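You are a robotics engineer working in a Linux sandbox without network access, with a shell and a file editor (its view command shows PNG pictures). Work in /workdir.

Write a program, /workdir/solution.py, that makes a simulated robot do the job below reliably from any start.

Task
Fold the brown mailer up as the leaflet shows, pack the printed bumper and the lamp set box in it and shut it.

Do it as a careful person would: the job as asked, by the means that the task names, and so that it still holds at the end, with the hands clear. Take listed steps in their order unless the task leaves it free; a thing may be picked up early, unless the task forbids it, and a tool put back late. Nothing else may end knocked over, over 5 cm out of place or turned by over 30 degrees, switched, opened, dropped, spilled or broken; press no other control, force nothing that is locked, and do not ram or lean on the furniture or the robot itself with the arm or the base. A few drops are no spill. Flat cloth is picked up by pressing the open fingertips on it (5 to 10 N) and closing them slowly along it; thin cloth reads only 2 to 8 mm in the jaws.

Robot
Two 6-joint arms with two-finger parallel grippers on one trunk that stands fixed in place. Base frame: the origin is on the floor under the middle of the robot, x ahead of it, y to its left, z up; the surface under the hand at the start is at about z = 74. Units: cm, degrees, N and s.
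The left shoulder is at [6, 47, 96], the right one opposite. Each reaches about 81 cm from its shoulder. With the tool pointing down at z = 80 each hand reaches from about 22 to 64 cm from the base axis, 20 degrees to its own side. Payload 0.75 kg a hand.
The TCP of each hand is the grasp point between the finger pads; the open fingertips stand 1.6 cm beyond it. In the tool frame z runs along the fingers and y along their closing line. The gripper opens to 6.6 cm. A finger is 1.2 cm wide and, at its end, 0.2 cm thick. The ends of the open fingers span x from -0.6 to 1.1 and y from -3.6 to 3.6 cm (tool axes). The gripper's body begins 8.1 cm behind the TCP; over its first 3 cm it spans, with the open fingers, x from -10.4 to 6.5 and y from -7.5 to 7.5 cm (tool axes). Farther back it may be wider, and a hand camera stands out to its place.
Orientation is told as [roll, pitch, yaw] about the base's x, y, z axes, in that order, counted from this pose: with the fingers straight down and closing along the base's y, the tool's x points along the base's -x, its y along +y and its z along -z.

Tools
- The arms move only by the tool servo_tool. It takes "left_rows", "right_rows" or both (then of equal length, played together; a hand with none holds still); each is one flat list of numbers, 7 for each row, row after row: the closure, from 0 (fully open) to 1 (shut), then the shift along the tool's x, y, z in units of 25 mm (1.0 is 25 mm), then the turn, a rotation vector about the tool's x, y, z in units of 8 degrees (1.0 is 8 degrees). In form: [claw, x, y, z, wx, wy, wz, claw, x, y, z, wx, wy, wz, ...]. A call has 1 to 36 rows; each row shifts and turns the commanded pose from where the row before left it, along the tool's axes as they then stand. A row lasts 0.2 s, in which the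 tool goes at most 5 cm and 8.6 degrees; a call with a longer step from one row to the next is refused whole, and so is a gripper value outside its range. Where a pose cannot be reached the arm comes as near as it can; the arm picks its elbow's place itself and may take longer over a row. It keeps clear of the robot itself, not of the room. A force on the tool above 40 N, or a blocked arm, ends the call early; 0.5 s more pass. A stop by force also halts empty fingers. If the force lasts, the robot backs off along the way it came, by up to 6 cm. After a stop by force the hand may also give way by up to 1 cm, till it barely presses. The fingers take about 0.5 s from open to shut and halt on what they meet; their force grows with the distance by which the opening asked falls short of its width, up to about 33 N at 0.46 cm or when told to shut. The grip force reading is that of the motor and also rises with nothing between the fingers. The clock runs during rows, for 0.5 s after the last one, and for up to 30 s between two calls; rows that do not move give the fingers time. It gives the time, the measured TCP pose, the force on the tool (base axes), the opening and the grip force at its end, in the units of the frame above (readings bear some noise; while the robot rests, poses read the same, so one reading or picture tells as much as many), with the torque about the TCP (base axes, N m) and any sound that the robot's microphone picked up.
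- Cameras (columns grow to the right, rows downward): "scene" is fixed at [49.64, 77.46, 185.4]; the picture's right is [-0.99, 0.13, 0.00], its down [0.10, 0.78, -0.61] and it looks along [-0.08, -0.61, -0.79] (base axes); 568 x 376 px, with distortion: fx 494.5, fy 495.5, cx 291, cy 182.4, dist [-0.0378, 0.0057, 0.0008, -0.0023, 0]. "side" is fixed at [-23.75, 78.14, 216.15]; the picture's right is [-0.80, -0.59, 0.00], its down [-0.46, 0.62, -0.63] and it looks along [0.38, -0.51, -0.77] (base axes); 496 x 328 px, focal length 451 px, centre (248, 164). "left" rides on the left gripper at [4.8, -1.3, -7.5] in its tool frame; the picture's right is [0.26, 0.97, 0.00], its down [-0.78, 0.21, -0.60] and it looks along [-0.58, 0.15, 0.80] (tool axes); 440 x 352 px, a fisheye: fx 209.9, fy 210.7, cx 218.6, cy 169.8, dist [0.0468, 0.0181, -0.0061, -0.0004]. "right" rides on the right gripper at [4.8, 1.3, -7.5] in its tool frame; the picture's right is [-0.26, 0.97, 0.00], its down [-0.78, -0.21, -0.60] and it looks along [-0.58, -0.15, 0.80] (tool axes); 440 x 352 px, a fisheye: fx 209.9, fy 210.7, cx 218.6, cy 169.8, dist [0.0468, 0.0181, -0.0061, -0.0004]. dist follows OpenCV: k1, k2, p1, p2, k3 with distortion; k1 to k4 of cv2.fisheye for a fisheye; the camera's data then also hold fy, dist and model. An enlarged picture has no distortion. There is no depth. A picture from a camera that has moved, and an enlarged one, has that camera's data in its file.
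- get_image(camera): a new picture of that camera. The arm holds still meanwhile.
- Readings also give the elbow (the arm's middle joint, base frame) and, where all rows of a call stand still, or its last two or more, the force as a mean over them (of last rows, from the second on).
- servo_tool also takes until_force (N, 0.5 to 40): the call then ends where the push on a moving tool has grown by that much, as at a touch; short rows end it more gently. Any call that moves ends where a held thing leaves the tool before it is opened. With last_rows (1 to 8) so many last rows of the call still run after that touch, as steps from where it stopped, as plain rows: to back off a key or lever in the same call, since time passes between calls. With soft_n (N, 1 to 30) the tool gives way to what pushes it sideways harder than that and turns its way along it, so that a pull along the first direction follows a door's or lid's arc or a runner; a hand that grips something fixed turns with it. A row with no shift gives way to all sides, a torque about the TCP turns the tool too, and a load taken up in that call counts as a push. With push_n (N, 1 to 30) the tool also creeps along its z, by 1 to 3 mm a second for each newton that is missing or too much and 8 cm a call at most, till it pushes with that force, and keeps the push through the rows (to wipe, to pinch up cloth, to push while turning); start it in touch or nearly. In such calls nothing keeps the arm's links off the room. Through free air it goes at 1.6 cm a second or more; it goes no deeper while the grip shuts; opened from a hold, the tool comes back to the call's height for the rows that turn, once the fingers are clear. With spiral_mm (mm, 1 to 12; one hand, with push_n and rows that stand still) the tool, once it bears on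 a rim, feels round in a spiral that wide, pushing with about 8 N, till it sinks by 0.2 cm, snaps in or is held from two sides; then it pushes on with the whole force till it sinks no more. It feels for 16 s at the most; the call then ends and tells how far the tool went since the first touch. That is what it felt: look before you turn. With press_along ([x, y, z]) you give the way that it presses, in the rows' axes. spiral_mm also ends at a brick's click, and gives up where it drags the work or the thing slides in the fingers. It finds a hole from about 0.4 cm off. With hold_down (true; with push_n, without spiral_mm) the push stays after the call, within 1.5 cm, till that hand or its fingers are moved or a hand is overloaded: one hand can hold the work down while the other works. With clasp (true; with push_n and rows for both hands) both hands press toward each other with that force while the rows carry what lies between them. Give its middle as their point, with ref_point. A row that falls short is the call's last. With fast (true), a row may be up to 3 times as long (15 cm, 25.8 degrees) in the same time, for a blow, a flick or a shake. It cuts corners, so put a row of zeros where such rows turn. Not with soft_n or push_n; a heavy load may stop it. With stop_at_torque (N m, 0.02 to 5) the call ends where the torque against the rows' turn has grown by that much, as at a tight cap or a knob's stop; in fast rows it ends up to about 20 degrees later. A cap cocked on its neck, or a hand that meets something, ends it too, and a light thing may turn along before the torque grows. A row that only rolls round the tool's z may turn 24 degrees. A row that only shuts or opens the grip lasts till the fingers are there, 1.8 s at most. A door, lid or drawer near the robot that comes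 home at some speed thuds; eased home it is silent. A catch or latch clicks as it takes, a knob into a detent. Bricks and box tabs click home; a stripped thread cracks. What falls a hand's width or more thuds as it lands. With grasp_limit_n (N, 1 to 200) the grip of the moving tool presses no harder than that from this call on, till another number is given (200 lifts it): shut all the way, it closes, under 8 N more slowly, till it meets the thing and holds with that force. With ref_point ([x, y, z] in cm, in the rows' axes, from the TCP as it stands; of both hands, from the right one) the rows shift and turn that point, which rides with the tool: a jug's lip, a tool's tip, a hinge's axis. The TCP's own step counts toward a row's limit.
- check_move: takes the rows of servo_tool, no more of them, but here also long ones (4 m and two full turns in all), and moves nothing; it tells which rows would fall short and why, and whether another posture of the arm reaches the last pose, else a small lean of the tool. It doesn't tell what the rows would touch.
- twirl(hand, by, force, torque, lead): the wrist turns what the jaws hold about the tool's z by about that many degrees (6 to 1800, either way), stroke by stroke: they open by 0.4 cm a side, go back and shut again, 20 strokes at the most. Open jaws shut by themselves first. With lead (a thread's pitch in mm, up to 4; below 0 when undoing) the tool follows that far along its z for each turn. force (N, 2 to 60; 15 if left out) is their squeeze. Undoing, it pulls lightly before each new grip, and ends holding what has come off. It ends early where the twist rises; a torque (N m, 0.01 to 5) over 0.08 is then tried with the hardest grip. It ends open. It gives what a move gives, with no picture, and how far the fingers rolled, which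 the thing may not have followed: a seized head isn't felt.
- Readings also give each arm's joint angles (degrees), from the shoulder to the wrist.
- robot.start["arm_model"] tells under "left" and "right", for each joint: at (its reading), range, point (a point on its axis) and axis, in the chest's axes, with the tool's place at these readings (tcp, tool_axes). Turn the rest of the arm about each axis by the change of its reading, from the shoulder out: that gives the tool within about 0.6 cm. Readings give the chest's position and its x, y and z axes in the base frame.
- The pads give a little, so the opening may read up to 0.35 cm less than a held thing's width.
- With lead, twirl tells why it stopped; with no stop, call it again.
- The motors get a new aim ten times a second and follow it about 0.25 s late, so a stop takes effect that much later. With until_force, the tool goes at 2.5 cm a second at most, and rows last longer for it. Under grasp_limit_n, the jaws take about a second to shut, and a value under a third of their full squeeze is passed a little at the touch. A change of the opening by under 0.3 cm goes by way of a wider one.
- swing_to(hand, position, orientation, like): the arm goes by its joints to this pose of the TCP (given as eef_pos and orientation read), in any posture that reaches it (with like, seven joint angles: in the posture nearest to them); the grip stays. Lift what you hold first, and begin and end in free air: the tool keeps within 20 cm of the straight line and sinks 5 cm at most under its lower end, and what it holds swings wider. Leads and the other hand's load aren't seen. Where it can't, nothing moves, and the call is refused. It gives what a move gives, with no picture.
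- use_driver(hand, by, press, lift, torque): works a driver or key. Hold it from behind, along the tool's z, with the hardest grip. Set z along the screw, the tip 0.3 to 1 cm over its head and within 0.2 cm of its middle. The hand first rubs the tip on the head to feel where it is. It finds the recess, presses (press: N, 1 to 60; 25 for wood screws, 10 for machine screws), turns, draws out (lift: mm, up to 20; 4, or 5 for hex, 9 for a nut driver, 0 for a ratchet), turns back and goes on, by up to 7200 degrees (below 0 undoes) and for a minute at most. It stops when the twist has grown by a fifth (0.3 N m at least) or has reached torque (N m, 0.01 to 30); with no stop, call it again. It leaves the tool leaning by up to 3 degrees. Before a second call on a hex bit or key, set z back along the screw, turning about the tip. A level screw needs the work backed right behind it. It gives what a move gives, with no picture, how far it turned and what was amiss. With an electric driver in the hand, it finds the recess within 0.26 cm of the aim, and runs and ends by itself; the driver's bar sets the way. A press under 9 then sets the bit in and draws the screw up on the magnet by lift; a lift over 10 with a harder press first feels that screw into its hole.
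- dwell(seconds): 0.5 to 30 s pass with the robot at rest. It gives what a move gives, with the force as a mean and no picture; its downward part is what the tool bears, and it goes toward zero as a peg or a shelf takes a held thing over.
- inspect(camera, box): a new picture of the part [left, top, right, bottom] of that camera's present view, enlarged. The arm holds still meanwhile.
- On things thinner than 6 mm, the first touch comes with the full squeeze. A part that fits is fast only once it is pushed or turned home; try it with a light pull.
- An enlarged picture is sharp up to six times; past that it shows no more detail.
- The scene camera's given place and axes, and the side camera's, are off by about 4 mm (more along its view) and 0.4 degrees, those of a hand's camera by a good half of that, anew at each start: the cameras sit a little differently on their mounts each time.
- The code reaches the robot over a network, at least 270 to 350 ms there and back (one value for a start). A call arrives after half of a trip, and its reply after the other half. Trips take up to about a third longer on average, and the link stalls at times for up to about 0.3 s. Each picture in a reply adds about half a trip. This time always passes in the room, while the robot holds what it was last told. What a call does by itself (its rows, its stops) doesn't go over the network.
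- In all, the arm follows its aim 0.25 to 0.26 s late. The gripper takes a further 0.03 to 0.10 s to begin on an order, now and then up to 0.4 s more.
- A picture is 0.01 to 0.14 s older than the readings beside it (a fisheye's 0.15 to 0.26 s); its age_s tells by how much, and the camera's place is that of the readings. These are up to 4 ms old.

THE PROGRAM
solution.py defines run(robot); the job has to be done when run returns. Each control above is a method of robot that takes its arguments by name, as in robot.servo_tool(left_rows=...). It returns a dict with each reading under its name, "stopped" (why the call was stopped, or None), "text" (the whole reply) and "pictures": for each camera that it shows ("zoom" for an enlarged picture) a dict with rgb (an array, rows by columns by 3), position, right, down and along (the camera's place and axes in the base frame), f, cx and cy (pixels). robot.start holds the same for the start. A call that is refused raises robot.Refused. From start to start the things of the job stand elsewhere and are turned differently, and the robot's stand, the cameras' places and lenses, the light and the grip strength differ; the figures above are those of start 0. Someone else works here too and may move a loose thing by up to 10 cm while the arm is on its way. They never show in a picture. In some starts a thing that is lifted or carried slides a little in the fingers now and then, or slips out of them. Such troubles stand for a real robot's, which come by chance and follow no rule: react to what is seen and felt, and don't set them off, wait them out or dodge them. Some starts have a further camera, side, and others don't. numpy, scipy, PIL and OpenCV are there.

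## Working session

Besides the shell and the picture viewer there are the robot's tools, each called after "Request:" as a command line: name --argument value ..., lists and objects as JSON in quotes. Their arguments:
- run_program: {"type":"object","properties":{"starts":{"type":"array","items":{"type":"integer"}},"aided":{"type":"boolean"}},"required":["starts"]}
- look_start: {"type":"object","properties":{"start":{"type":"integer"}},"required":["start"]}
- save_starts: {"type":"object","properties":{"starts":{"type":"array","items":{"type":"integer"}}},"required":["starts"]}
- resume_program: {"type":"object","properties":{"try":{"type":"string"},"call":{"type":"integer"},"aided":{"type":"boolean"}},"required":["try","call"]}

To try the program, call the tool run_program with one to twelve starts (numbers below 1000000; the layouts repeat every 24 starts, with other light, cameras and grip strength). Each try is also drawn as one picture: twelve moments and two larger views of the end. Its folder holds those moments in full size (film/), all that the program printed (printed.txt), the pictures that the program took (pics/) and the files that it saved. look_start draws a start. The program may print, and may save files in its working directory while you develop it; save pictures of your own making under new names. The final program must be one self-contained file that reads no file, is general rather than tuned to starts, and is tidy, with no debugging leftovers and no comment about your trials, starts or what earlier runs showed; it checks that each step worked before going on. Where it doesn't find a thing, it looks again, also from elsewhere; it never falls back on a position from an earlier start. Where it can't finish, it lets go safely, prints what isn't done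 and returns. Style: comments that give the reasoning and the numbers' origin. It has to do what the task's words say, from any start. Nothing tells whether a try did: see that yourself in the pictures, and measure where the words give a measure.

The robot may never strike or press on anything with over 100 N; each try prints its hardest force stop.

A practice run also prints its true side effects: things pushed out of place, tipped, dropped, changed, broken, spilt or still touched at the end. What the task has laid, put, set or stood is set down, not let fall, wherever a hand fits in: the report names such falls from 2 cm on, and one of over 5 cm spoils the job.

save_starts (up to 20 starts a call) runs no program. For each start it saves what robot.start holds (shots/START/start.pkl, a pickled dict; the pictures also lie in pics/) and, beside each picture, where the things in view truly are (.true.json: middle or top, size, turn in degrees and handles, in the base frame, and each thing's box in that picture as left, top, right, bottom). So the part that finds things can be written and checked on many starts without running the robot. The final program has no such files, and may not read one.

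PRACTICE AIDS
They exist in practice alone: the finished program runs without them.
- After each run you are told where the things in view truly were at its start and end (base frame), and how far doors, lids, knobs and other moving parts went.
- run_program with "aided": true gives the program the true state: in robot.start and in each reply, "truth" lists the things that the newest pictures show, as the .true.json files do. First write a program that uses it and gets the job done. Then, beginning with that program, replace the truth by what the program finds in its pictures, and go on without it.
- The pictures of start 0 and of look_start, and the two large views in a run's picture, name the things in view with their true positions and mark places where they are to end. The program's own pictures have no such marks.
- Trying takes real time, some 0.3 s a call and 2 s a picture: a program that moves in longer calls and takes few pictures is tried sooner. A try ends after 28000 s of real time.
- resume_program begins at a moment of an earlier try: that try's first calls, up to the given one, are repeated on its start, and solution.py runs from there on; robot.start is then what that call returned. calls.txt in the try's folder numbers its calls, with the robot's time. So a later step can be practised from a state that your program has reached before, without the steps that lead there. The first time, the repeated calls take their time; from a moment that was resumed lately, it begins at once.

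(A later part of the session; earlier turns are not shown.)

Request:
run_program --starts '[55,61,75,76,77,102,80,81,83,86,91,93]' --aided true

```text
start 55: the program ran to its end; ended at 929 s after 443 calls; force stops 0; side effects: none; picture: runs/077_start55/film.png
truly, at the start (base frame, cm): brown mailer middle [35.4, 0.2, 74.1], turned -77.0 degrees; printed bumper middle [50.4, 33.4, 74.8], turned 136.0 degrees; brown mailer inside top [35.8, 0.2, 74.3], turned -77.0 degrees; lamp set box middle [35.5, -34.4, 74.9], turned -30.0 degrees; brown mailer left back ear middle [40.7, 12.4, 74.1], turned to 0.0 degrees (shut 90.0, open 0.0); brown mailer right wall top middle [38.8, -14.4, 74.1], turned to -0.0 degrees (shut 90.0, open 0.0); brown mailer right outer wall middle [38.1, -11.3, 74.1], turned to -0.0 degrees (shut 90.0, open 0.0); brown mailer right inner wall middle [39.5, -17.5, 74.1], turned to -0.0 degrees (shut 90.0, open 0.0); brown mailer left wall top middle [32.1, 14.8, 74.1], turned to -0.0 degrees (shut 90.0, open 0.0); brown mailer left inner wall middle [31.4, 17.8, 74.1], turned to -0.0 degrees (shut 90.0, open 0.0); brown mailer left outer wall middle [32.8, 11.6, 74.1], turned to -0.0 degrees (shut 90.0, open 0.0); brown mailer right back ear middle [45.6, -8.5, 74.1], turned to 0.0 degrees (shut 90.0, open 0.0); brown mailer right front ear middle [30.1, -12.1, 74.1], turned to -0.0 degrees (shut 90.0, open 0.0); brown mailer left lid wing middle [48.8, 13.3, 74.1], turned to 0.0 degrees (shut 90.0, open 0.0); brown mailer left front ear middle [25.3, 8.8, 74.1], turned to -0.0 degrees (shut 90.0, open 0.0); brown mailer back wall middle [43.3, 2.0, 74.1], turned to -0.0 degrees (shut 90.0, open 0.0)
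truly, at the end (base frame, cm): brown mailer middle [38.2, -0.5, 74.1], turned -87.0 degrees; printed bumper middle [36.5, -0.9, 75.1], turned 91.0 degrees; brown mailer inside top [38.6, -0.5, 74.3], turned -87.0 degrees; lamp set box middle [40.5, -2.8, 75.2], turned 93.0 degrees; brown mailer left wall top middle [37.8, 8.0, 80.0], turned to 80.6 degrees (shut 90.0, open 0.0); brown mailer left outer wall middle [37.8, 8.4, 77.1], turned to 89.6 degrees (shut 90.0, open 0.0); brown mailer left inner wall middle [37.8, 7.6, 77.2], turned to 98.6 degrees (shut 90.0, open 0.0); brown mailer right wall top middle [38.7, -9.0, 80.0], turned to 81.7 degrees (shut 90.0, open 0.0); brown mailer left lid wing middle [37.9, 7.1, 77.6], turned to 93.4 degrees (shut 90.0, open 0.0); brown mailer right front ear middle [35.7, -9.1, 76.9], turned to 89.8 degrees (shut 90.0, open 0.0); brown mailer right outer wall middle [38.7, -9.3, 77.1], turned to 89.6 degrees (shut 90.0, open 0.0); brown mailer right inner wall middle [38.7, -8.6, 77.2], turned to 97.5 degrees (shut 90.0, open 0.0); brown mailer right lid wing middle [38.7, -7.8, 77.6], turned to 99.8 degrees (shut 90.0, open 0.0); brown mailer lid middle [38.3, -0.5, 79.7], turned to 91.3 degrees (shut 90.0, open 0.0); brown mailer tuck flap middle [33.3, -0.7, 76.9], turned to 88.2 degrees (shut 90.0, open 0.0); brown mailer back wall middle [43.3, -0.2, 77.1], turned to 91.3 degrees (shut 90.0, open 0.0)
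truly, parts that move: brown mailer left back ear turns from 90 (shut) to 0 (open) degrees: 0 at the start, -74.1 to 172 on the way, 89.5 at the end; brown mailer right wall top turns from 90 (shut) to 0 (open) degrees: -0 at the start, -2.6 to 97.7 on the way, 81.7 at the end; brown mailer right outer wall turns from 90 (shut) to 0 (open) degrees: -0 at the start, -12.6 to 90.5 on the way, 89.6 at the end; brown mailer right inner wall turns from 90 (shut) to 0 (open) degrees: -0 at the start, -0.5 to 108.5 on the way, 97.5 at the end; brown mailer left wall top turns from 90 (shut) to 0 (open) degrees: -0 at the start, -0 to 98.6 on the way, 80.6 at the end; brown mailer left inner wall turns from 90 (shut) to 0 (open) degrees: -0 at the start, -0 to 109.5 on the way, 98.6 at the end; brown mailer left outer wall turns from 90 (shut) to 0 (open) degrees: -0 at the start, -0 to 90.9 on the way, 89.6 at the end; brown mailer right back ear turns from 90 (shut) to 0 (open) degrees: 0 at the start, -27.3 to 172 on the way, 89.9 at the end

start 61: the program ran to its end; ended at 936 s after 478 calls; force stops 0; side effects: none; picture: runs/077_start61/film.png
truly, at the start (base frame, cm): brown mailer middle [32.1, 2.6, 74.1], turned -110.0 degrees; printed bumper middle [33.8, 30.9, 74.8], turned 129.0 degrees; brown mailer inside top [32.5, 2.5, 74.3], turned -110.0 degrees; lamp set box middle [36.5, -24.6, 74.9], turned 167.0 degrees; brown mailer right back ear middle [35.9, -10.2, 74.1], turned to 0.0 degrees (shut 90.0, open 0.0); brown mailer right outer wall middle [28.1, -8.4, 74.1], turned to -0.0 degrees (shut 90.0, open 0.0); brown mailer right wall top middle [27.0, -11.5, 74.1], turned to -0.0 degrees (shut 90.0, open 0.0); brown mailer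 back wall middle [39.7, -0.1, 74.1], turned to -0.0 degrees (shut 90.0, open 0.0); brown mailer right lid wing middle [43.8, -12.0, 74.1], turned to 0.0 degrees (shut 90.0, open 0.0); brown mailer right inner wall middle [25.9, -14.4, 74.1], turned to -0.0 degrees (shut 90.0, open 0.0); brown mailer left front ear middle [28.3, 15.4, 74.1], turned to -0.0 degrees (shut 90.0, open 0.0); brown mailer right front ear middle [21.0, -4.8, 74.1], turned to -0.0 degrees (shut 90.0, open 0.0); brown mailer lid middle [47.1, -2.8, 74.1], turned to -0.0 degrees (shut 90.0, open 0.0); brown mailer left outer wall middle [36.1, 13.7, 74.1], turned to -0.0 degrees (shut 90.0, open 0.0); brown mailer left wall top middle [37.2, 16.7, 74.1], turned to -0.0 degrees (shut 90.0, open 0.0); brown mailer left inner wall middle [38.3, 19.7, 74.1], turned to -0.0 degrees (shut 90.0, open 0.0)
truly, at the end (base frame, cm): brown mailer middle [37.3, -0.9, 74.1], turned -89.0 degrees; printed bumper middle [35.7, -0.9, 75.1], turned 87.0 degrees; lamp set box middle [39.6, -3.1, 75.2], turned -90.0 degrees; brown mailer left wall top middle [37.2, 7.6, 80.0], turned to 81.5 degrees (shut 90.0, open 0.0); brown mailer left outer wall middle [37.2, 8.0, 77.1], turned to 89.6 degrees (shut 90.0, open 0.0); brown mailer right wall top middle [37.5, -9.4, 80.0], turned to 83.1 degrees (shut 90.0, open 0.0); brown mailer left inner wall middle [37.2, 7.2, 77.2], turned to 97.7 degrees (shut 90.0, open 0.0); brown mailer left lid wing middle [37.3, 6.8, 77.6], turned to 91.2 degrees (shut 90.0, open 0.0); brown mailer left back ear middle [40.0, 7.7, 76.9], turned to 89.5 degrees (shut 90.0, open 0.0); brown mailer right front ear middle [34.5, -9.4, 77.0], turned to 89.8 degrees (shut 90.0, open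 0.0); brown mailer right outer wall middle [37.5, -9.7, 77.1], turned to 89.6 degrees (shut 90.0, open 0.0); brown mailer right inner wall middle [37.5, -9.0, 77.2], turned to 96.2 degrees (shut 90.0, open 0.0); brown mailer right lid wing middle [37.6, -8.2, 77.6], turned to 99.9 degrees (shut 90.0, open 0.0); brown mailer lid middle [37.3, -0.9, 79.7], turned to 91.3 degrees (shut 90.0, open 0.0); brown mailer tuck flap middle [32.4, -1.0, 76.9], turned to 88.2 degrees (shut 90.0, open 0.0); brown mailer front wall middle [32.1, -1.0, 77.0], turned to 88.3 degrees (shut 90.0, open 0.0)
truly, parts that move: brown mailer right back ear turns from 90 (shut) to 0 (open) degrees: 0 at the start, -24.4 to 172 on the way, 91.1 at the end; brown mailer right outer wall turns from 90 (shut) to 0 (open) degrees: -0 at the start, -9.1 to 91 on the way, 89.6 at the end; brown mailer right wall top turns from 90 (shut) to 0 (open) degrees: -0 at the start, -1.9 to 97.5 on the way, 83.1 at the end; brown mailer back wall turns from 90 (shut) to 0 (open) degrees: -0 at the start, -0 to 146.6 on the way, 91.3 at the end; brown mailer right lid wing turns from 90 (shut) to 0 (open) degrees: 0 at the start, 0 to 172 on the way, 99.9 at the end; brown mailer right inner wall turns from 90 (shut) to 0 (open) degrees: -0 at the start, -0 to 108.7 on the way, 96.2 at the end; brown mailer left front ear turns from 90 (shut) to 0 (open) degrees: -0 at the start, -38.5 to 172 on the way, 89.5 at the end; brown mailer right front ear turns from 90 (shut) to 0 (open) degrees: -0 at the start, -6.7 to 172 on the way, 89.8 at the end

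start 75: the program ran to its end; ended at 920 s after 465 calls; force stops 0; side effects: none; picture: runs/077_start75/film.png
truly, at the start (base frame, cm): brown mailer middle [38.5, 1.7, 74.1], turned -55.0 degrees; printed bumper middle [32.6, 30.7, 74.8], turned 170.0 degrees; brown mailer inside top [38.8, 1.9, 74.3], turned -55.0 degrees; lamp set box middle [45.3, -28.2, 74.9], turned 13.0 degrees; brown mailer right front ear middle [38.1, -11.7, 74.1], turned to -0.0 degrees (shut 90.0, open 0.0); brown mailer front wall middle [31.9, -2.9, 74.1], turned to 0.0 degrees (shut 90.0, open 0.0); brown mailer right outer wall middle [45.2, -8.0, 74.1], turned to -0.0 degrees (shut 90.0, open 0.0); brown mailer right wall top middle [47.0, -10.7, 74.1], turned to -0.0 degrees (shut 90.0, open 0.0); brown mailer right inner wall middle [48.8, -13.3, 74.1], turned to -0.0 degrees (shut 90.0, open 0.0); brown mailer left inner wall middle [28.2, 16.6, 74.1], turned to -0.0 degrees (shut 90.0, open 0.0); brown mailer left wall top middle [30.0, 14.0, 74.1], turned to -0.0 degrees (shut 90.0, open 0.0); brown mailer left outer wall middle [31.8, 11.3, 74.1], turned to -0.0 degrees (shut 90.0, open 0.0); brown mailer left back ear middle [38.9, 15.0, 74.1], turned to 0.0 degrees (shut 90.0, open 0.0); brown mailer left front ear middle [25.9, 6.0, 74.1], turned to -0.0 degrees (shut 90.0, open 0.0); brown mailer right back ear middle [51.1, -2.7, 74.1], turned to 0.0 degrees (shut 90.0, open 0.0); brown mailer back wall middle [45.1, 6.2, 74.1], turned to -0.0 degrees (shut 90.0, open 0.0)
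truly, at the end (base frame, cm): brown mailer middle [37.2, -0.8, 74.1], turned -88.0 degrees; printed bumper middle [35.4, -0.3, 75.1], turned 89.0 degrees; lamp set box middle [39.6, -3.4, 75.2], turned 88.0 degrees; brown mailer left wall top middle [36.9, 7.7, 80.0], turned to 83.2 degrees (shut 90.0, open 0.0); brown mailer left outer wall middle [36.9, 8.1, 77.1], turned to 89.6 degrees (shut 90.0, open 0.0); brown mailer left inner wall middle [36.9, 7.3, 77.2], turned to 96.0 degrees (shut 90.0, open 0.0); brown mailer left lid wing middle [37.1, 6.9, 77.6], turned to 90.8 degrees (shut 90.0, open 0.0); brown mailer right wall top middle [37.6, -9.3, 80.0], turned to 83.9 degrees (shut 90.0, open 0.0); brown mailer right outer wall middle [37.6, -9.6, 77.1], turned to 89.6 degrees (shut 90.0, open 0.0); brown mailer right inner wall middle [37.6, -8.9, 77.2], turned to 95.4 degrees (shut 90.0, open 0.0); brown mailer right lid wing middle [37.6, -8.1, 77.6], turned to 100.1 degrees (shut 90.0, open 0.0); brown mailer lid middle [37.3, -0.8, 79.7], turned to 91.3 degrees (shut 90.0, open 0.0); brown mailer back wall middle [42.3, -0.6, 77.1], turned to 91.3 degrees (shut 90.0, open 0.0); brown mailer tuck flap middle [32.4, -1.0, 76.9], turned to 88.2 degrees (shut 90.0, open 0.0); brown mailer front wall middle [32.0, -1.0, 77.0], turned to 89.0 degrees (shut 90.0, open 0.0); beadlock ring middle [35.5, 47.5, 74.3], turned -90.0 degrees
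truly, parts that move: brown mailer right front ear turns from 90 (shut) to 0 (open) degrees: -0 at the start, -6.6 to 172 on the way, 89.5 at the end; brown mailer front wall turns from 90 (shut) to 0 (open) degrees: 0 at the start, 0 to 139.4 on the way, 89 at the end; brown mailer right outer wall turns from 90 (shut) to 0 (open) degrees: -0 at the start, -9.4 to 90.5 on the way, 89.6 at the end; brown mailer right wall top turns from 90 (shut) to 0 (open) degrees: -0 at the start, -0.6 to 97.8 on the way, 83.9 at the end; brown mailer right inner wall turns from 90 (shut) to 0 (open) degrees: -0 at the start, -0 to 108.8 on the way, 95.4 at the end; brown mailer left inner wall turns from 90 (shut) to 0 (open) degrees: -0 at the start, -0 to 108.9 on the way, 96 at the end; brown mailer left wall top turns from 90 (shut) to 0 (open) degrees: -0 at the start, -0 to 98 on the way, 83.2 at the end; brown mailer left outer wall turns from 90 (shut) to 0 (open) degrees: -0 at the start, -0 to 90.8 on the way, 89.6 at the end

start 76: the program ran to its end; ended at 1007 s after 489 calls; force stops 1, the hardest at 40 N; side effects: none; picture: runs/077_start76/film.png
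truly, at the start (base frame, cm): brown mailer middle [38.9, 5.5, 74.1], turned -26.0 degrees; printed bumper middle [23.0, 27.3, 74.8], turned -154.0 degrees; brown mailer inside top [39.0, 5.8, 74.3], turned -26.0 degrees; lamp set box middle [37.7, -29.6, 74.9], turned 47.0 degrees; brown mailer front wall middle [35.3, -1.7, 74.1], turned to 0.0 degrees (shut 90.0, open 0.0); brown mailer right front ear middle [45.0, -6.4, 74.1], turned to -0.0 degrees (shut 90.0, open 0.0); brown mailer left front ear middle [25.7, 3.1, 74.1], turned to -0.0 degrees (shut 90.0, open 0.0); brown mailer left lid wing middle [37.1, 24.1, 74.1], turned to 0.0 degrees (shut 90.0, open 0.0); brown mailer left back ear middle [32.7, 17.3, 74.1], turned to 0.0 degrees (shut 90.0, open 0.0); brown mailer lid middle [45.9, 19.8, 74.1], turned to -0.0 degrees (shut 90.0, open 0.0); brown mailer back wall middle [42.4, 12.7, 74.1], turned to -0.0 degrees (shut 90.0, open 0.0); brown mailer right outer wall middle [49.4, 0.3, 74.1], turned to -0.0 degrees (shut 90.0, open 0.0); brown mailer left outer wall middle [28.3, 10.6, 74.1], turned to -0.0 degrees (shut 90.0, open 0.0); brown mailer left wall top middle [25.4, 12.1, 74.1], turned to -0.0 degrees (shut 90.0, open 0.0); brown mailer right wall top middle [52.3, -1.1, 74.1], turned to -0.0 degrees (shut 90.0, open 0.0); brown mailer tuck flap middle [49.2, 26.5, 74.1], turned to -0.0 degrees (shut 90.0, open 0.0)
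truly, at the end (base frame, cm): brown mailer middle [37.6, -0.5, 74.1], turned -89.0 degrees; printed bumper middle [35.9, -0.3, 75.1], turned 87.0 degrees; brown mailer inside top [38.0, -0.5, 74.3], turned -89.0 degrees; lamp set box middle [39.9, -2.9, 75.2], turned 89.0 degrees; brown mailer left wall top middle [37.5, 8.0, 80.0], turned to 84.2 degrees (shut 90.0, open 0.0); brown mailer left outer wall middle [37.5, 8.4, 77.1], turned to 89.5 degrees (shut 90.0, open 0.0); brown mailer left inner wall middle [37.5, 7.7, 77.2], turned to 95.1 degrees (shut 90.0, open 0.0); brown mailer left lid wing middle [37.6, 7.1, 77.6], turned to 91.9 degrees (shut 90.0, open 0.0); brown mailer right wall top middle [37.8, -9.0, 80.0], turned to 82.0 degrees (shut 90.0, open 0.0); brown mailer right outer wall middle [37.8, -9.3, 77.1], turned to 89.6 degrees (shut 90.0, open 0.0); brown mailer right inner wall middle [37.8, -8.6, 77.2], turned to 97.2 degrees (shut 90.0, open 0.0); brown mailer right lid wing middle [37.9, -7.8, 77.6], turned to 100.1 degrees (shut 90.0, open 0.0); brown mailer right back ear middle [40.6, -8.9, 76.9], turned to 89.5 degrees (shut 90.0, open 0.0); brown mailer lid middle [37.7, -0.5, 79.7], turned to 91.3 degrees (shut 90.0, open 0.0); brown mailer tuck flap middle [32.7, -0.6, 76.9], turned to 88.2 degrees (shut 90.0, open 0.0); brown mailer front wall middle [32.3, -0.6, 77.0], turned to 87.2 degrees (shut 90.0, open 0.0)
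truly, parts that move: brown mailer front wall turns from 90 (shut) to 0 (open) degrees: 0 at the start, -0.2 to 139 on the way, 87.2 at the end; brown mailer right front ear turns from 90 (shut) to 0 (open) degrees: -0 at the start, -6 to 172 on the way, 89.5 at the end; brown mailer left front ear turns from 90 (shut) to 0 (open) degrees: -0 at the start, -37.7 to 172 on the way, 89.5 at the end; brown mailer left lid wing turns from 90 (shut) to 0 (open) degrees: 0 at the start, 0 to 172 on the way, 91.9 at the end; brown mailer left back ear turns from 90 (shut) to 0 (open) degrees: 0 at the start, -74.8 to 172 on the way, 89.5 at the end; brown mailer lid turns from 90 (shut) to 0 (open) degrees: -0 at the start, -55.7 to 91.4 on the way, 91.3 at the end; brown mailer back wall turns from 90 (shut) to 0 (open) degrees: -0 at the start, -0 to 146.7 on the way, 91.3 at the end; brown mailer right outer wall turns from 90 (shut) to 0 (open) degrees: -0 at the start, -6.9 to 90.5 on the way, 89.6 at the end

start 77: the program ran to its end; ended at 887 s after 448 calls; force stops 0; side effects: none; picture: runs/077_start77/film.png
truly, at the start (base frame, cm): brown mailer middle [37.4, -5.8, 74.1], turned -104.0 degrees; printed bumper middle [51.5, 25.8, 74.8], turned -1.0 degrees; brown mailer inside top [37.8, -5.9, 74.3], turned -104.0 degrees; lamp set box middle [46.0, -27.3, 74.9], turned -160.0 degrees; brown mailer right wall top middle [33.7, -20.3, 74.1], turned to -0.0 degrees (shut 90.0, open 0.0); brown mailer right outer wall middle [34.5, -17.2, 74.1], turned to -0.0 degrees (shut 90.0, open 0.0); brown mailer right inner wall middle [32.9, -23.4, 74.1], turned to -0.0 degrees (shut 90.0, open 0.0); brown mailer right back ear middle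 [42.4, -18.2, 74.1], turned to 0.0 degrees (shut 90.0, open 0.0); brown mailer right front ear middle [27.1, -14.2, 74.1], turned to -0.0 degrees (shut 90.0, open 0.0); brown mailer right lid wing middle [50.4, -19.3, 74.1], turned to 0.0 degrees (shut 90.0, open 0.0); brown mailer left front ear middle [32.4, 6.6, 74.1], turned to -0.0 degrees (shut 90.0, open 0.0); brown mailer back wall middle [45.2, -7.8, 74.1], turned to -0.0 degrees (shut 90.0, open 0.0); brown mailer left inner wall middle [41.9, 11.8, 74.1], turned to -0.0 degrees (shut 90.0, open 0.0); brown mailer left wall top middle [41.1, 8.7, 74.1], turned to -0.0 degrees (shut 90.0, open 0.0); brown mailer left outer wall middle [40.3, 5.6, 74.1], turned to -0.0 degrees (shut 90.0, open 0.0); brown mailer front wall middle [29.6, -3.8, 74.1], turned to 0.0 degrees (shut 90.0, open 0.0)
truly, at the end (base frame, cm): brown mailer middle [37.9, 0.0, 74.1], turned -89.0 degrees; printed bumper middle [36.2, 0.0, 75.1], turned -93.0 degrees; brown mailer inside top [38.3, 0.0, 74.3], turned -89.0 degrees; lamp set box middle [39.8, -2.3, 75.2], turned -89.0 degrees; brown mailer left wall top middle [37.8, 8.5, 80.0], turned to 86.1 degrees (shut 90.0, open 0.0); brown mailer left outer wall middle [37.7, 8.8, 77.1], turned to 89.5 degrees (shut 90.0, open 0.0); brown mailer right wall top middle [38.1, -8.5, 80.0], turned to 81.8 degrees (shut 90.0, open 0.0); brown mailer left inner wall middle [37.8, 8.1, 77.2], turned to 93.2 degrees (shut 90.0, open 0.0); brown mailer left lid wing middle [37.9, 7.6, 77.6], turned to 90.8 degrees (shut 90.0, open 0.0); brown mailer right front ear middle [35.2, -8.6, 76.9], turned to 89.6 degrees (shut 90.0, open 0.0); brown mailer right outer wall middle [38.1, -8.9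, 77.1], turned to 89.6 degrees (shut 90.0, open 0.0); brown mailer right inner wall middle [38.1, -8.2, 77.2], turned to 97.4 degrees (shut 90.0, open 0.0); brown mailer right lid wing middle [38.2, -7.5, 77.6], turned to 96.1 degrees (shut 90.0, open 0.0); brown mailer lid middle [37.9, 0.0, 79.7], turned to 91.3 degrees (shut 90.0, open 0.0); brown mailer tuck flap middle [33.0, -0.1, 76.9], turned to 88.2 degrees (shut 90.0, open 0.0); brown mailer front wall middle [32.7, -0.1, 77.0], turned to 89.0 degrees (shut 90.0, open 0.0)
truly, parts that move: brown mailer right wall top turns from 90 (shut) to 0 (open) degrees: -0 at the start, -2.3 to 98.9 on the way, 81.8 at the end; brown mailer right outer wall turns from 90 (shut) to 0 (open) degrees: -0 at the start, -13.7 to 90.5 on the way, 89.6 at the end; brown mailer right inner wall turns from 90 (shut) to 0 (open) degrees: -0 at the start, -0.1 to 110.2 on the way, 97.4 at the end; brown mailer right back ear turns from 90 (shut) to 0 (open) degrees: 0 at the start, -27.3 to 172 on the way, 91.1 at the end; brown mailer right front ear turns from 90 (shut) to 0 (open) degrees: -0 at the start, -7.3 to 172 on the way, 89.6 at the end; brown mailer right lid wing turns from 90 (shut) to 0 (open) degrees: 0 at the start, 0 to 172 on the way, 96.1 at the end; brown mailer left front ear turns from 90 (shut) to 0 (open) degrees: -0 at the start, -40.6 to 172 on the way, 89.5 at the end; brown mailer back wall turns from 90 (shut) to 0 (open) degrees: -0 at the start, -0.2 to 147.5 on the way, 91.3 at the end

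start 102: the program ran to its end; ended at 903 s after 454 calls; force stops 0; side effects: none; picture: runs/077_start102/film.png
truly, at the start (base frame, cm): brown mailer middle [37.9, 1.3, 74.1], turned -96.0 degrees; printed bumper middle [34.1, 37.4, 74.8], turned 142.0 degrees; brown mailer inside top [38.3, 1.2, 74.3], turned -96.0 degrees; lamp set box middle [33.4, -26.6, 74.9], turned -78.0 degrees; brown mailer left inner wall middle [39.7, 19.3, 74.1], turned to -0.0 degrees (shut 90.0, open 0.0); brown mailer left wall top middle [39.4, 16.2, 74.1], turned to -0.0 degrees (shut 90.0, open 0.0); brown mailer right outer wall middle [36.7, -10.4, 74.1], turned to -0.0 degrees (shut 90.0, open 0.0); brown mailer right wall top middle [36.3, -13.6, 74.1], turned to -0.0 degrees (shut 90.0, open 0.0); brown mailer right front ear middle [28.9, -8.6, 74.1], turned to -0.0 degrees (shut 90.0, open 0.0); brown mailer right inner wall middle [36.0, -16.7, 74.1], turned to -0.0 degrees (shut 90.0, open 0.0); brown mailer left outer wall middle [39.1, 13.0, 74.1], turned to -0.0 degrees (shut 90.0, open 0.0); brown mailer left back ear middle [46.9, 11.2, 74.1], turned to 0.0 degrees (shut 90.0, open 0.0); brown mailer right back ear middle [44.6, -10.2, 74.1], turned to 0.0 degrees (shut 90.0, open 0.0); brown mailer front wall middle [29.9, 2.1, 74.1], turned to 0.0 degrees (shut 90.0, open 0.0); brown mailer left front ear middle [31.1, 12.8, 74.1], turned to -0.0 degrees (shut 90.0, open 0.0); brown mailer left lid wing middle [54.8, 9.4, 74.1], turned to 0.0 degrees (shut 90.0, open 0.0)
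truly, at the end (base frame, cm): brown mailer middle [38.0, -0.6, 74.1], turned -89.0 degrees; printed bumper middle [36.4, -0.6, 75.1], turned 88.0 degrees; brown mailer inside top [38.4, -0.6, 74.3], turned -89.0 degrees; lamp set box middle [40.0, -2.8, 75.2], turned -89.0 degrees; brown mailer left wall top middle [37.9, 7.9, 80.0], turned to 86.0 degrees (shut 90.0, open 0.0); brown mailer left outer wall middle [37.9, 8.2, 77.1], turned to 89.5 degrees (shut 90.0, open 0.0); brown mailer right wall top middle [38.2, -9.2, 80.0], turned to 86.0 degrees (shut 90.0, open 0.0); brown mailer left inner wall middle [37.9, 7.5, 77.2], turned to 93.3 degrees (shut 90.0, open 0.0); brown mailer left lid wing middle [38.0, 6.9, 77.6], turned to 93.4 degrees (shut 90.0, open 0.0); brown mailer right front ear middle [35.2, -9.2, 76.9], turned to 89.7 degrees (shut 90.0, open 0.0); brown mailer right outer wall middle [38.2, -9.5, 77.1], turned to 89.5 degrees (shut 90.0, open 0.0); brown mailer right inner wall middle [38.2, -8.8, 77.2], turned to 93.2 degrees (shut 90.0, open 0.0); brown mailer right lid wing middle [38.2, -8.0, 77.6], turned to 100.2 degrees (shut 90.0, open 0.0); brown mailer lid middle [38.0, -0.6, 79.7], turned to 91.3 degrees (shut 90.0, open 0.0); brown mailer tuck flap middle [33.1, -0.7, 76.9], turned to 88.2 degrees (shut 90.0, open 0.0); brown mailer front wall middle [32.8, -0.7, 77.0], turned to 89.0 degrees (shut 90.0, open 0.0)
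truly, parts that move: brown mailer left inner wall turns from 90 (shut) to 0 (open) degrees: -0 at the start, -0 to 99.8 on the way, 93.3 at the end; brown mailer left wall top turns from 90 (shut) to 0 (open) degrees: -0 at the start, -1.4 to 98.2 on the way, 86 at the end; brown mailer right outer wall turns from 90 (shut) to 0 (open) degrees: -0 at the start, -9.6 to 90.5 on the way, 89.5 at the end; brown mailer right wall top turns from 90 (shut) to 0 (open) degrees: -0 at the start, -1.1 to 97.8 on the way, 86 at the end; brown mailer right front ear turns from 90 (shut) to 0 (open) degrees: -0 at the start, -7.3 to 172 on the way, 89.7 at the end; brown mailer right inner wall turns from 90 (shut) to 0 (open) degrees: -0 at the start, -0 to 109.7 on the way, 93.2 at the end; brown mailer left outer wall turns from 90 (shut) to 0 (open) degrees: -0 at the start, -0 to 90.5 on the way, 89.5 at the end; brown mailer left back ear turns from 90 (shut) to 0 (open) degrees: 0 at the start, -74.4 to 172 on the way, 89.5 at the end

start 80: the program ran to its end; ended at 921 s after 460 calls; force stops 0; side effects: none; picture: runs/077_start80/film.png
truly, at the start (base frame, cm): brown mailer middle [32.1, 0.4, 74.1], turned -82.0 degrees; printed bumper middle [38.3, 27.7, 74.8], turned -68.0 degrees; brown mailer inside top [32.4, 0.4, 74.3], turned -82.0 degrees; lamp set box middle [27.7, -26.8, 74.9], turned -139.0 degrees; brown mailer right inner wall middle [34.6, -17.6, 74.1], turned to -0.0 degrees (shut 90.0, open 0.0); brown mailer right wall top middle [34.1, -14.5, 74.1], turned to -0.0 degrees (shut 90.0, open 0.0); brown mailer left outer wall middle [30.4, 12.0, 74.1], turned to -0.0 degrees (shut 90.0, open 0.0); brown mailer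 left wall top middle [30.0, 15.2, 74.1], turned to -0.0 degrees (shut 90.0, open 0.0); brown mailer left back ear middle [38.4, 12.1, 74.1], turned to 0.0 degrees (shut 90.0, open 0.0); brown mailer right outer wall middle [33.7, -11.3, 74.1], turned to -0.0 degrees (shut 90.0, open 0.0); brown mailer right back ear middle [41.4, -9.2, 74.1], turned to 0.0 degrees (shut 90.0, open 0.0); brown mailer left inner wall middle [29.5, 18.3, 74.1], turned to -0.0 degrees (shut 90.0, open 0.0); brown mailer left front ear middle [22.7, 9.9, 74.1], turned to -0.0 degrees (shut 90.0, open 0.0); brown mailer left lid wing middle [46.5, 12.3, 74.1], turned to 0.0 degrees (shut 90.0, open 0.0); brown mailer back wall middle [40.0, 1.5, 74.1], turned to -0.0 degrees (shut 90.0, open 0.0); brown mailer right front ear middle [25.7, -11.4, 74.1], turned to -0.0 degrees (shut 90.0, open 0.0)
truly, at the end (base frame, cm): brown mailer middle [38.1, -0.9, 74.1], turned -88.0 degrees; printed bumper middle [36.7, -1.2, 75.1], turned -90.0 degrees; brown mailer inside top [38.5, -0.9, 74.3], turned -88.0 degrees; brown mailer left wall top middle [37.7, 7.6, 80.0], turned to 81.5 degrees (shut 90.0, open 0.0); brown mailer left outer wall middle [37.7, 8.0, 77.1], turned to 89.6 degrees (shut 90.0, open 0.0); brown mailer right wall top middle [38.4, -9.4, 80.0], turned to 82.3 degrees (shut 90.0, open 0.0); brown mailer left inner wall middle [37.8, 7.2, 77.2], turned to 97.7 degrees (shut 90.0, open 0.0); brown mailer left lid wing middle [37.9, 6.8, 77.6], turned to 90.5 degrees (shut 90.0, open 0.0); brown mailer right outer wall middle [38.4, -9.7, 77.1], turned to 89.6 degrees (shut 90.0, open 0.0); brown mailer right inner wall middle [38.4, -9.0, 77.2], turned to 96.9 degrees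 (shut 90.0, open 0.0); brown mailer right lid wing middle [38.5, -8.2, 77.6], turned to 100.0 degrees (shut 90.0, open 0.0); brown mailer right back ear middle [41.2, -9.3, 76.9], turned to 89.8 degrees (shut 90.0, open 0.0); brown mailer lid middle [38.1, -0.9, 79.7], turned to 91.3 degrees (shut 90.0, open 0.0); brown mailer front wall middle [32.9, -1.1, 77.0], turned to 89.0 degrees (shut 90.0, open 0.0); brown mailer back wall middle [43.2, -0.7, 77.1], turned to 91.3 degrees (shut 90.0, open 0.0); beadlock ring middle [35.5, 47.5, 74.3], turned -90.0 degrees
truly, parts that move: brown mailer right inner wall turns from 90 (shut) to 0 (open) degrees: -0 at the start, -0 to 108.4 on the way, 96.9 at the end; brown mailer right wall top turns from 90 (shut) to 0 (open) degrees: -0 at the start, -0.6 to 102 on the way, 82.3 at the end; brown mailer left outer wall turns from 90 (shut) to 0 (open) degrees: -0 at the start, -0 to 90.7 on the way, 89.6 at the end; brown mailer left wall top turns from 90 (shut) to 0 (open) degrees: -0 at the start, -0.8 to 97.9 on the way, 81.5 at the end; brown mailer left back ear turns from 90 (shut) to 0 (open) degrees: 0 at the start, -74.2 to 172 on the way, 89.5 at the end; brown mailer right outer wall turns from 90 (shut) to 0 (open) degrees: -0 at the start, -7.9 to 90.8 on the way, 89.6 at the end; brown mailer right back ear turns from 90 (shut) to 0 (open) degrees: 0 at the start, -21.3 to 172 on the way, 89.8 at the end; brown mailer left inner wall turns from 90 (shut) to 0 (open) degrees: -0 at the start, -0 to 108.7 on the way, 97.7 at the end

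start 81: the program ran to its end; ended at 921 s after 454 calls; force stops 0; side effects: none; picture: runs/077_start81/film.png
truly, at the start (base frame, cm): brown mailer middle [37.9, -11.2, 74.1], turned -86.0 degrees; printed bumper middle [49.3, 27.1, 74.8], turned 28.0 degrees; brown mailer inside top [38.3, -11.2, 74.3], turned -86.0 degrees; lamp set box middle [38.9, -43.6, 74.9], turned 179.0 degrees; brown mailer left front ear middle [29.3, -1.0, 74.1], turned to -0.0 degrees (shut 90.0, open 0.0); brown mailer left inner wall middle [36.7, 6.9, 74.1], turned to -0.0 degrees (shut 90.0, open 0.0); brown mailer left wall top middle [36.9, 3.8, 74.1], turned to -0.0 degrees (shut 90.0, open 0.0); brown mailer right inner wall middle [39.1, -29.3, 74.1], turned to -0.0 degrees (shut 90.0, open 0.0); brown mailer left outer wall middle [37.1, 0.5, 74.1], turned to -0.0 degrees (shut 90.0, open 0.0); brown mailer right wall top middle [38.9, -26.2, 74.1], turned to -0.0 degrees (shut 90.0, open 0.0); brown mailer right outer wall middle [38.7, -22.9, 74.1], turned to -0.0 degrees (shut 90.0, open 0.0); brown mailer right back ear middle [46.5, -21.4, 74.1], turned to 0.0 degrees (shut 90.0, open 0.0); brown mailer front wall middle [29.9, -11.7, 74.1], turned to 0.0 degrees (shut 90.0, open 0.0); brown mailer left back ear middle [45.1, 0.0, 74.1], turned to 0.0 degrees (shut 90.0, open 0.0); brown mailer right front ear middle [30.7, -22.4, 74.1], turned to -0.0 degrees (shut 90.0, open 0.0); brown mailer right lid wing middle [54.5, -19.9, 74.1], turned to 0.0 degrees (shut 90.0, open 0.0)
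truly, at the end (base frame, cm): brown mailer middle [37.8, -0.6, 74.1], turned -88.0 degrees; lamp set box middle [39.9, -2.9, 75.2], turned -84.0 degrees; brown mailer left wall top middle [37.5, 7.9, 80.0], turned to 83.9 degrees (shut 90.0, open 0.0); brown mailer left outer wall middle [37.5, 8.2, 77.1], turned to 89.5 degrees (shut 90.0, open 0.0); brown mailer left inner wall middle [37.5, 7.5, 77.2], turned to 95.3 degrees (shut 90.0, open 0.0); brown mailer right wall top middle [38.1, -9.1, 80.0], turned to 80.7 degrees (shut 90.0, open 0.0); brown mailer right outer wall middle [38.2, -9.5, 77.1], turned to 89.6 degrees (shut 90.0, open 0.0); brown mailer right inner wall middle [38.1, -8.8, 77.2], turned to 98.5 degrees (shut 90.0, open 0.0); brown mailer lid middle [37.9, -0.6, 79.7], turned to 91.3 degrees (shut 90.0, open 0.0); brown mailer back wall middle [42.9, -0.4, 77.1], turned to 91.3 degrees (shut 90.0, open 0.0); beadlock ring middle [35.5, 37.5, 74.3], turned -90.0 degrees; brown mailer tuck flap middle [32.9, -0.8, 76.9], turned to 88.2 degrees (shut 90.0, open 0.0); brown mailer front wall middle [32.6, -0.8, 77.0], turned to 89.0 degrees (shut 90.0, open 0.0); front rim half middle [45.0, 37.5, 75.3], turned -75.0 degrees; wheel stand middle [41.5, 51.5, 77.6], turned -90.0 degrees; brass weight ring middle [28.0, 54.5, 75.3], turned -90.0 degrees
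truly, parts that move: brown mailer left front ear turns from 90 (shut) to 0 (open) degrees: -0 at the start, -39.7 to 172 on the way, 89.5 at the end; brown mailer left inner wall turns from 90 (shut) to 0 (open) degrees: -0 at the start, -0 to 108.7 on the way, 95.3 at the end; brown mailer left wall top turns from 90 (shut) to 0 (open) degrees: -0 at the start, -0.4 to 98.6 on the way, 83.9 at the end; brown mailer right inner wall turns from 90 (shut) to 0 (open) degrees: -0 at the start, -0 to 108.5 on the way, 98.5 at the end; brown mailer left outer wall turns from 90 (shut) to 0 (open) degrees: -0 at the start, -0 to 90.8 on the way, 89.5 at the end; brown mailer right wall top turns from 90 (shut) to 0 (open) degrees: -0 at the start, -0.6 to 98.4 on the way, 80.7 at the end; brown mailer right outer wall turns from 90 (shut) to 0 (open) degrees: -0 at the start, -9.6 to 90.5 on the way, 89.6 at the end; brown mailer right back ear turns from 90 (shut) to 0 (open) degrees: 0 at the start, -26.5 to 172 on the way, 91.1 at the end

start 83: the program ran to its end; ended at 967 s after 478 calls; force stops 1, the hardest at 40 N; side effects: none; picture: runs/077_start83/film.png
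truly, at the start (base frame, cm): brown mailer middle [32.3, 1.4, 74.1], turned -124.0 degrees; printed bumper middle [27.7, 26.2, 74.8], turned 129.0 degrees; brown mailer inside top [32.6, 1.2, 74.3], turned -124.0 degrees; lamp set box middle [44.2, -27.2, 74.9], turned -113.0 degrees; brown mailer right back ear middle [32.9, -11.9, 74.1], turned to 0.0 degrees (shut 90.0, open 0.0); brown mailer left inner wall middle [42.4, 16.5, 74.1], turned to -0.0 degrees (shut 90.0, open 0.0); brown mailer left wall top middle [40.6, 13.9, 74.1], turned to -0.0 degrees (shut 90.0, open 0.0); brown mailer left front ear middle [31.7, 14.7, 74.1], turned to -0.0 degrees (shut 90.0, open 0.0); brown mailer right lid wing middle [40.1, -15.6, 74.1], turned to 0.0 degrees (shut 90.0, open 0.0); brown mailer right outer wall middle [25.8, -8.4, 74.1], turned to -0.0 degrees (shut 90.0, open 0.0); brown mailer left outer wall middle [38.8, 11.2, 74.1], turned to -0.0 degrees (shut 90.0, open 0.0); brown mailer right wall top middle [24.0, -11.0, 74.1], turned to -0.0 degrees (shut 90.0, open 0.0); brown mailer back wall middle [39.0, -3.1, 74.1], turned to -0.0 degrees (shut 90.0, open 0.0); brown mailer right inner wall middle [22.2, -13.7, 74.1], turned to -0.0 degrees (shut 90.0, open 0.0); brown mailer lid middle [45.5, -7.4, 74.1], turned to -0.0 degrees (shut 90.0, open 0.0); brown mailer left back ear middle [44.8, 6.0, 74.1], turned to 0.0 degrees (shut 90.0, open 0.0)
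truly, at the end (base frame, cm): brown mailer middle [37.6, -0.1, 74.1], turned -89.0 degrees; printed bumper middle [36.2, 0.1, 75.1], turned 91.0 degrees; brown mailer inside top [38.0, -0.1, 74.3], turned -89.0 degrees; lamp set box middle [39.9, -2.3, 75.2], turned -88.0 degrees; brown mailer left wall top middle [37.4, 8.4, 80.0], turned to 85.8 degrees (shut 90.0, open 0.0); brown mailer left outer wall middle [37.4, 8.7, 77.1], turned to 89.5 degrees (shut 90.0, open 0.0); brown mailer left inner wall middle [37.4, 8.0, 77.2], turned to 93.5 degrees (shut 90.0, open 0.0); brown mailer left lid wing middle [37.5, 7.4, 77.6], turned to 95.4 degrees (shut 90.0, open 0.0); brown mailer left back ear middle [40.3, 8.4, 76.9], turned to 89.5 degrees (shut 90.0, open 0.0); brown mailer right wall top middle [37.8, -8.7, 80.0], turned to 82.3 degrees (shut 90.0, open 0.0); brown mailer right front ear middle [34.9, -8.7, 76.9], turned to 89.7 degrees (shut 90.0, open 0.0); brown mailer right outer wall middle [37.8, -9.0, 77.1], turned to 89.6 degrees (shut 90.0, open 0.0); brown mailer right inner wall middle [37.8, -8.3, 77.2], turned to 96.9 degrees (shut 90.0, open 0.0); brown mailer right lid wing middle [37.9, -7.6, 77.6], turned to 96.3 degrees (shut 90.0, open 0.0); brown mailer right back ear middle [40.6, -8.6, 76.9], turned to 89.8 degrees (shut 90.0, open 0.0); brown mailer lid middle [37.6, -0.1, 79.7], turned to 91.3 degrees (shut 90.0, open 0.0)
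truly, parts that move: brown mailer right back ear turns from 90 (shut) to 0 (open) degrees: 0 at the start, -24.8 to 172 on the way, 89.8 at the end; brown mailer left inner wall turns from 90 (shut) to 0 (open) degrees: -0 at the start, -0 to 108.8 on the way, 93.5 at the end; brown mailer left wall top turns from 90 (shut) to 0 (open) degrees: -0 at the start, -1.6 to 102.2 on the way, 85.8 at the end; brown mailer left front ear turns from 90 (shut) to 0 (open) degrees: -0 at the start, -37.1 to 172 on the way, 89.4 at the end; brown mailer right lid wing turns from 90 (shut) to 0 (open) degrees: 0 at the start, 0 to 172 on the way, 96.3 at the end; brown mailer right outer wall turns from 90 (shut) to 0 (open) degrees: -0 at the start, -17.4 to 90.8 on the way, 89.6 at the end; brown mailer left outer wall turns from 90 (shut) to 0 (open) degrees: -0 at the start, -0 to 90.6 on the way, 89.5 at the end; brown mailer right wall top turns from 90 (shut) to 0 (open) degrees: -0 at the start, -1.6 to 96.9 on the way, 82.3 at the end

start 86: the program ran to its end; ended at 949 s after 459 calls; force stops 1, the hardest at 40 N; side effects: none; picture: runs/077_start86/film.png
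truly, at the start (base frame, cm): brown mailer middle [35.6, -12.5, 74.1], turned -100.0 degrees; printed bumper middle [40.7, 13.5, 74.8], turned 171.0 degrees; brown mailer inside top [36.0, -12.6, 74.3], turned -100.0 degrees; lamp set box middle [53.9, -33.5, 74.9], turned 38.0 degrees; brown mailer right inner wall middle [32.4, -30.4, 74.1], turned to -0.0 degrees (shut 90.0, open 0.0); brown mailer right wall top middle [32.9, -27.3, 74.1], turned to -0.0 degrees (shut 90.0, open 0.0); brown mailer right outer wall middle [33.5, -24.1, 74.1], turned to -0.0 degrees (shut 90.0, open 0.0); brown mailer right back ear middle [41.5, -24.5, 74.1], turned to 0.0 degrees (shut 90.0, open 0.0); brown mailer left outer wall middle [37.7, -1.0, 74.1], turned to -0.0 degrees (shut 90.0, open 0.0); brown mailer left wall top middle [38.3, 2.2, 74.1], turned to -0.0 degrees (shut 90.0, open 0.0); brown mailer left front ear middle [29.7, -0.6, 74.1], turned to -0.0 degrees (shut 90.0, open 0.0); brown mailer left inner wall middle [38.8, 5.3, 74.1], turned to -0.0 degrees (shut 90.0, open 0.0); brown mailer right front ear middle [25.9, -21.7, 74.1], turned to -0.0 degrees (shut 90.0, open 0.0); brown mailer left back ear middle [45.3, -3.4, 74.1], turned to 0.0 degrees (shut 90.0, open 0.0); brown mailer right lid wing middle [49.6, -25.0, 74.1], turned to 0.0 degrees (shut 90.0, open 0.0); brown mailer front wall middle [27.7, -11.1, 74.1], turned to 0.0 degrees (shut 90.0, open 0.0)
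truly, at the end (base frame, cm): brown mailer middle [37.6, -0.7, 74.1], turned -90.0 degrees; printed bumper middle [36.0, -0.9, 75.1], turned 86.0 degrees; brown mailer inside top [38.0, -0.7, 74.3], turned -90.0 degrees; lamp set box middle [40.0, -2.8, 75.2], turned 89.0 degrees; brown mailer left wall top middle [37.6, 7.8, 80.0], turned to 82.8 degrees (shut 90.0, open 0.0); brown mailer left outer wall middle [37.6, 8.2, 77.1], turned to 89.6 degrees (shut 90.0, open 0.0); brown mailer left front ear middle [34.3, 7.8, 77.2], turned to 89.6 degrees (shut 90.0, open 0.0); brown mailer left inner wall middle [37.6, 7.5, 77.2], turned to 96.4 degrees (shut 90.0, open 0.0); brown mailer left lid wing middle [37.7, 7.0, 77.6], turned to 91.7 degrees (shut 90.0, open 0.0); brown mailer right wall top middle [37.5, -9.2, 80.0], turned to 81.1 degrees (shut 90.0, open 0.0); brown mailer right front ear middle [34.3, -9.2, 77.2], turned to 89.8 degrees (shut 90.0, open 0.0); brown mailer right outer wall middle [37.5, -9.5, 77.1], turned to 89.6 degrees (shut 90.0, open 0.0); brown mailer right inner wall middle [37.5, -8.8, 77.2], turned to 98.1 degrees (shut 90.0, open 0.0); brown mailer right lid wing middle [37.6, -8.0, 77.6], turned to 100.0 degrees (shut 90.0, open 0.0); brown mailer lid middle [37.6, -0.7, 79.7], turned to 91.3 degrees (shut 90.0, open 0.0); brown mailer tuck flap middle [32.7, -0.7, 76.9], turned to 88.0 degrees (shut 90.0, open 0.0)
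truly, parts that move: brown mailer right inner wall turns from 90 (shut) to 0 (open) degrees: -0 at the start, -0 to 110 on the way, 98.1 at the end; brown mailer right wall top turns from 90 (shut) to 0 (open) degrees: -0 at the start, -1.1 to 100 on the way, 81.1 at the end; brown mailer right outer wall turns from 90 (shut) to 0 (open) degrees: -0 at the start, -9.7 to 90.9 on the way, 89.6 at the end; brown mailer right back ear turns from 90 (shut) to 0 (open) degrees: 0 at the start, -25.5 to 172 on the way, 89.9 at the end; brown mailer left outer wall turns from 90 (shut) to 0 (open) degrees: -0 at the start, -0 to 90.6 on the way, 89.6 at the end; brown mailer left wall top turns from 90 (shut) to 0 (open) degrees: -0 at the start, -0.1 to 98.1 on the way, 82.8 at the end; brown mailer left front ear turns from 90 (shut) to 0 (open) degrees: -0 at the start, -38.6 to 172 on the way, 89.6 at the end; brown mailer left inner wall turns from 90 (shut) to 0 (open) degrees: -0 at the start, -0 to 108.9 on the way, 96.4 at the end

start 91: the program ran to its end; ended at 971 s after 469 calls; force stops 0; side effects: none; picture: runs/077_start91/film.png
truly, at the start (base frame, cm): brown mailer middle [46.1, 12.6, 74.1], turned -176.0 degrees; printed bumper middle [43.4, 37.0, 74.8], turned 115.0 degrees; brown mailer inside top [46.2, 12.2, 74.3], turned -176.0 degrees; lamp set box middle [57.8, -23.7, 74.9], turned -38.0 degrees; brown mailer front wall middle [45.6, 20.6, 74.1], turned to 0.0 degrees (shut 90.0, open 0.0); brown mailer right front ear middle [34.9, 19.7, 74.1], turned to -0.0 degrees (shut 90.0, open 0.0); beadlock ring middle [45.5, 52.5, 74.3], turned -90.0 degrees; brown mailer left front ear middle [56.3, 21.2, 74.1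], turned to -0.0 degrees (shut 90.0, open 0.0); front rim half middle [55.0, 52.5, 75.3], turned -75.0 degrees; centre cap middle [37.5, 54.5, 74.5], turned -90.0 degrees; brown mailer right lid wing middle [37.5, -4.0, 74.1], turned to 0.0 degrees (shut 90.0, open 0.0); brown mailer right back ear middle [36.0, 3.9, 74.1], turned to 0.0 degrees (shut 90.0, open 0.0); brown mailer right outer wall middle [34.4, 11.8, 74.1], turned to -0.0 degrees (shut 90.0, open 0.0); brown mailer right inner wall middle [28.1, 11.3, 74.1], turned to -0.0 degrees (shut 90.0, open 0.0); brown mailer left outer wall middle [57.9, 13.4, 74.1], turned to -0.0 degrees (shut 90.0, open 0.0); brown mailer right wall top middle [31.2, 11.5, 74.1], turned to -0.0 degrees (shut 90.0, open 0.0)
truly, at the end (base frame, cm): brown mailer middle [38.5, -0.6, 74.1], turned -88.0 degrees; printed bumper middle [36.8, -1.0, 75.1], turned 89.0 degrees; brown mailer left wall top middle [38.2, 7.9, 80.0], turned to 82.0 degrees (shut 90.0, open 0.0); brown mailer left outer wall middle [38.2, 8.3, 77.1], turned to 89.6 degrees (shut 90.0, open 0.0); brown mailer left inner wall middle [38.2, 7.5, 77.2], turned to 97.2 degrees (shut 90.0, open 0.0); brown mailer right wall top middle [38.7, -9.1, 80.0], turned to 83.3 degrees (shut 90.0, open 0.0); brown mailer left lid wing middle [38.3, 7.0, 77.6], turned to 93.2 degrees (shut 90.0, open 0.0); brown mailer right outer wall middle [38.7, -9.4, 77.1], turned to 89.6 degrees (shut 90.0, open 0.0); brown mailer right inner wall middle [38.7, -8.7, 77.2], turned to 96.0 degrees (shut 90.0, open 0.0); brown mailer lid middle [38.5, -0.6, 79.7], turned to 91.4 degrees (shut 90.0, open 0.0); brown mailer tuck flap middle [33.6, -0.7, 76.9], turned to 88.2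 degrees (shut 90.0, open 0.0); brown mailer back wall middle [43.5, -0.5, 77.1], turned to 91.3 degrees (shut 90.0, open 0.0); brown mailer front wall middle [33.3, -0.7, 77.0], turned to 89.0 degrees (shut 90.0, open 0.0); beadlock ring middle [45.5, 52.5, 74.3], turned -90.0 degrees; centre cap middle [37.5, 54.5, 74.5], turned -90.0 degrees; front rim half middle [55.0, 52.5, 75.3], turned -75.0 degrees
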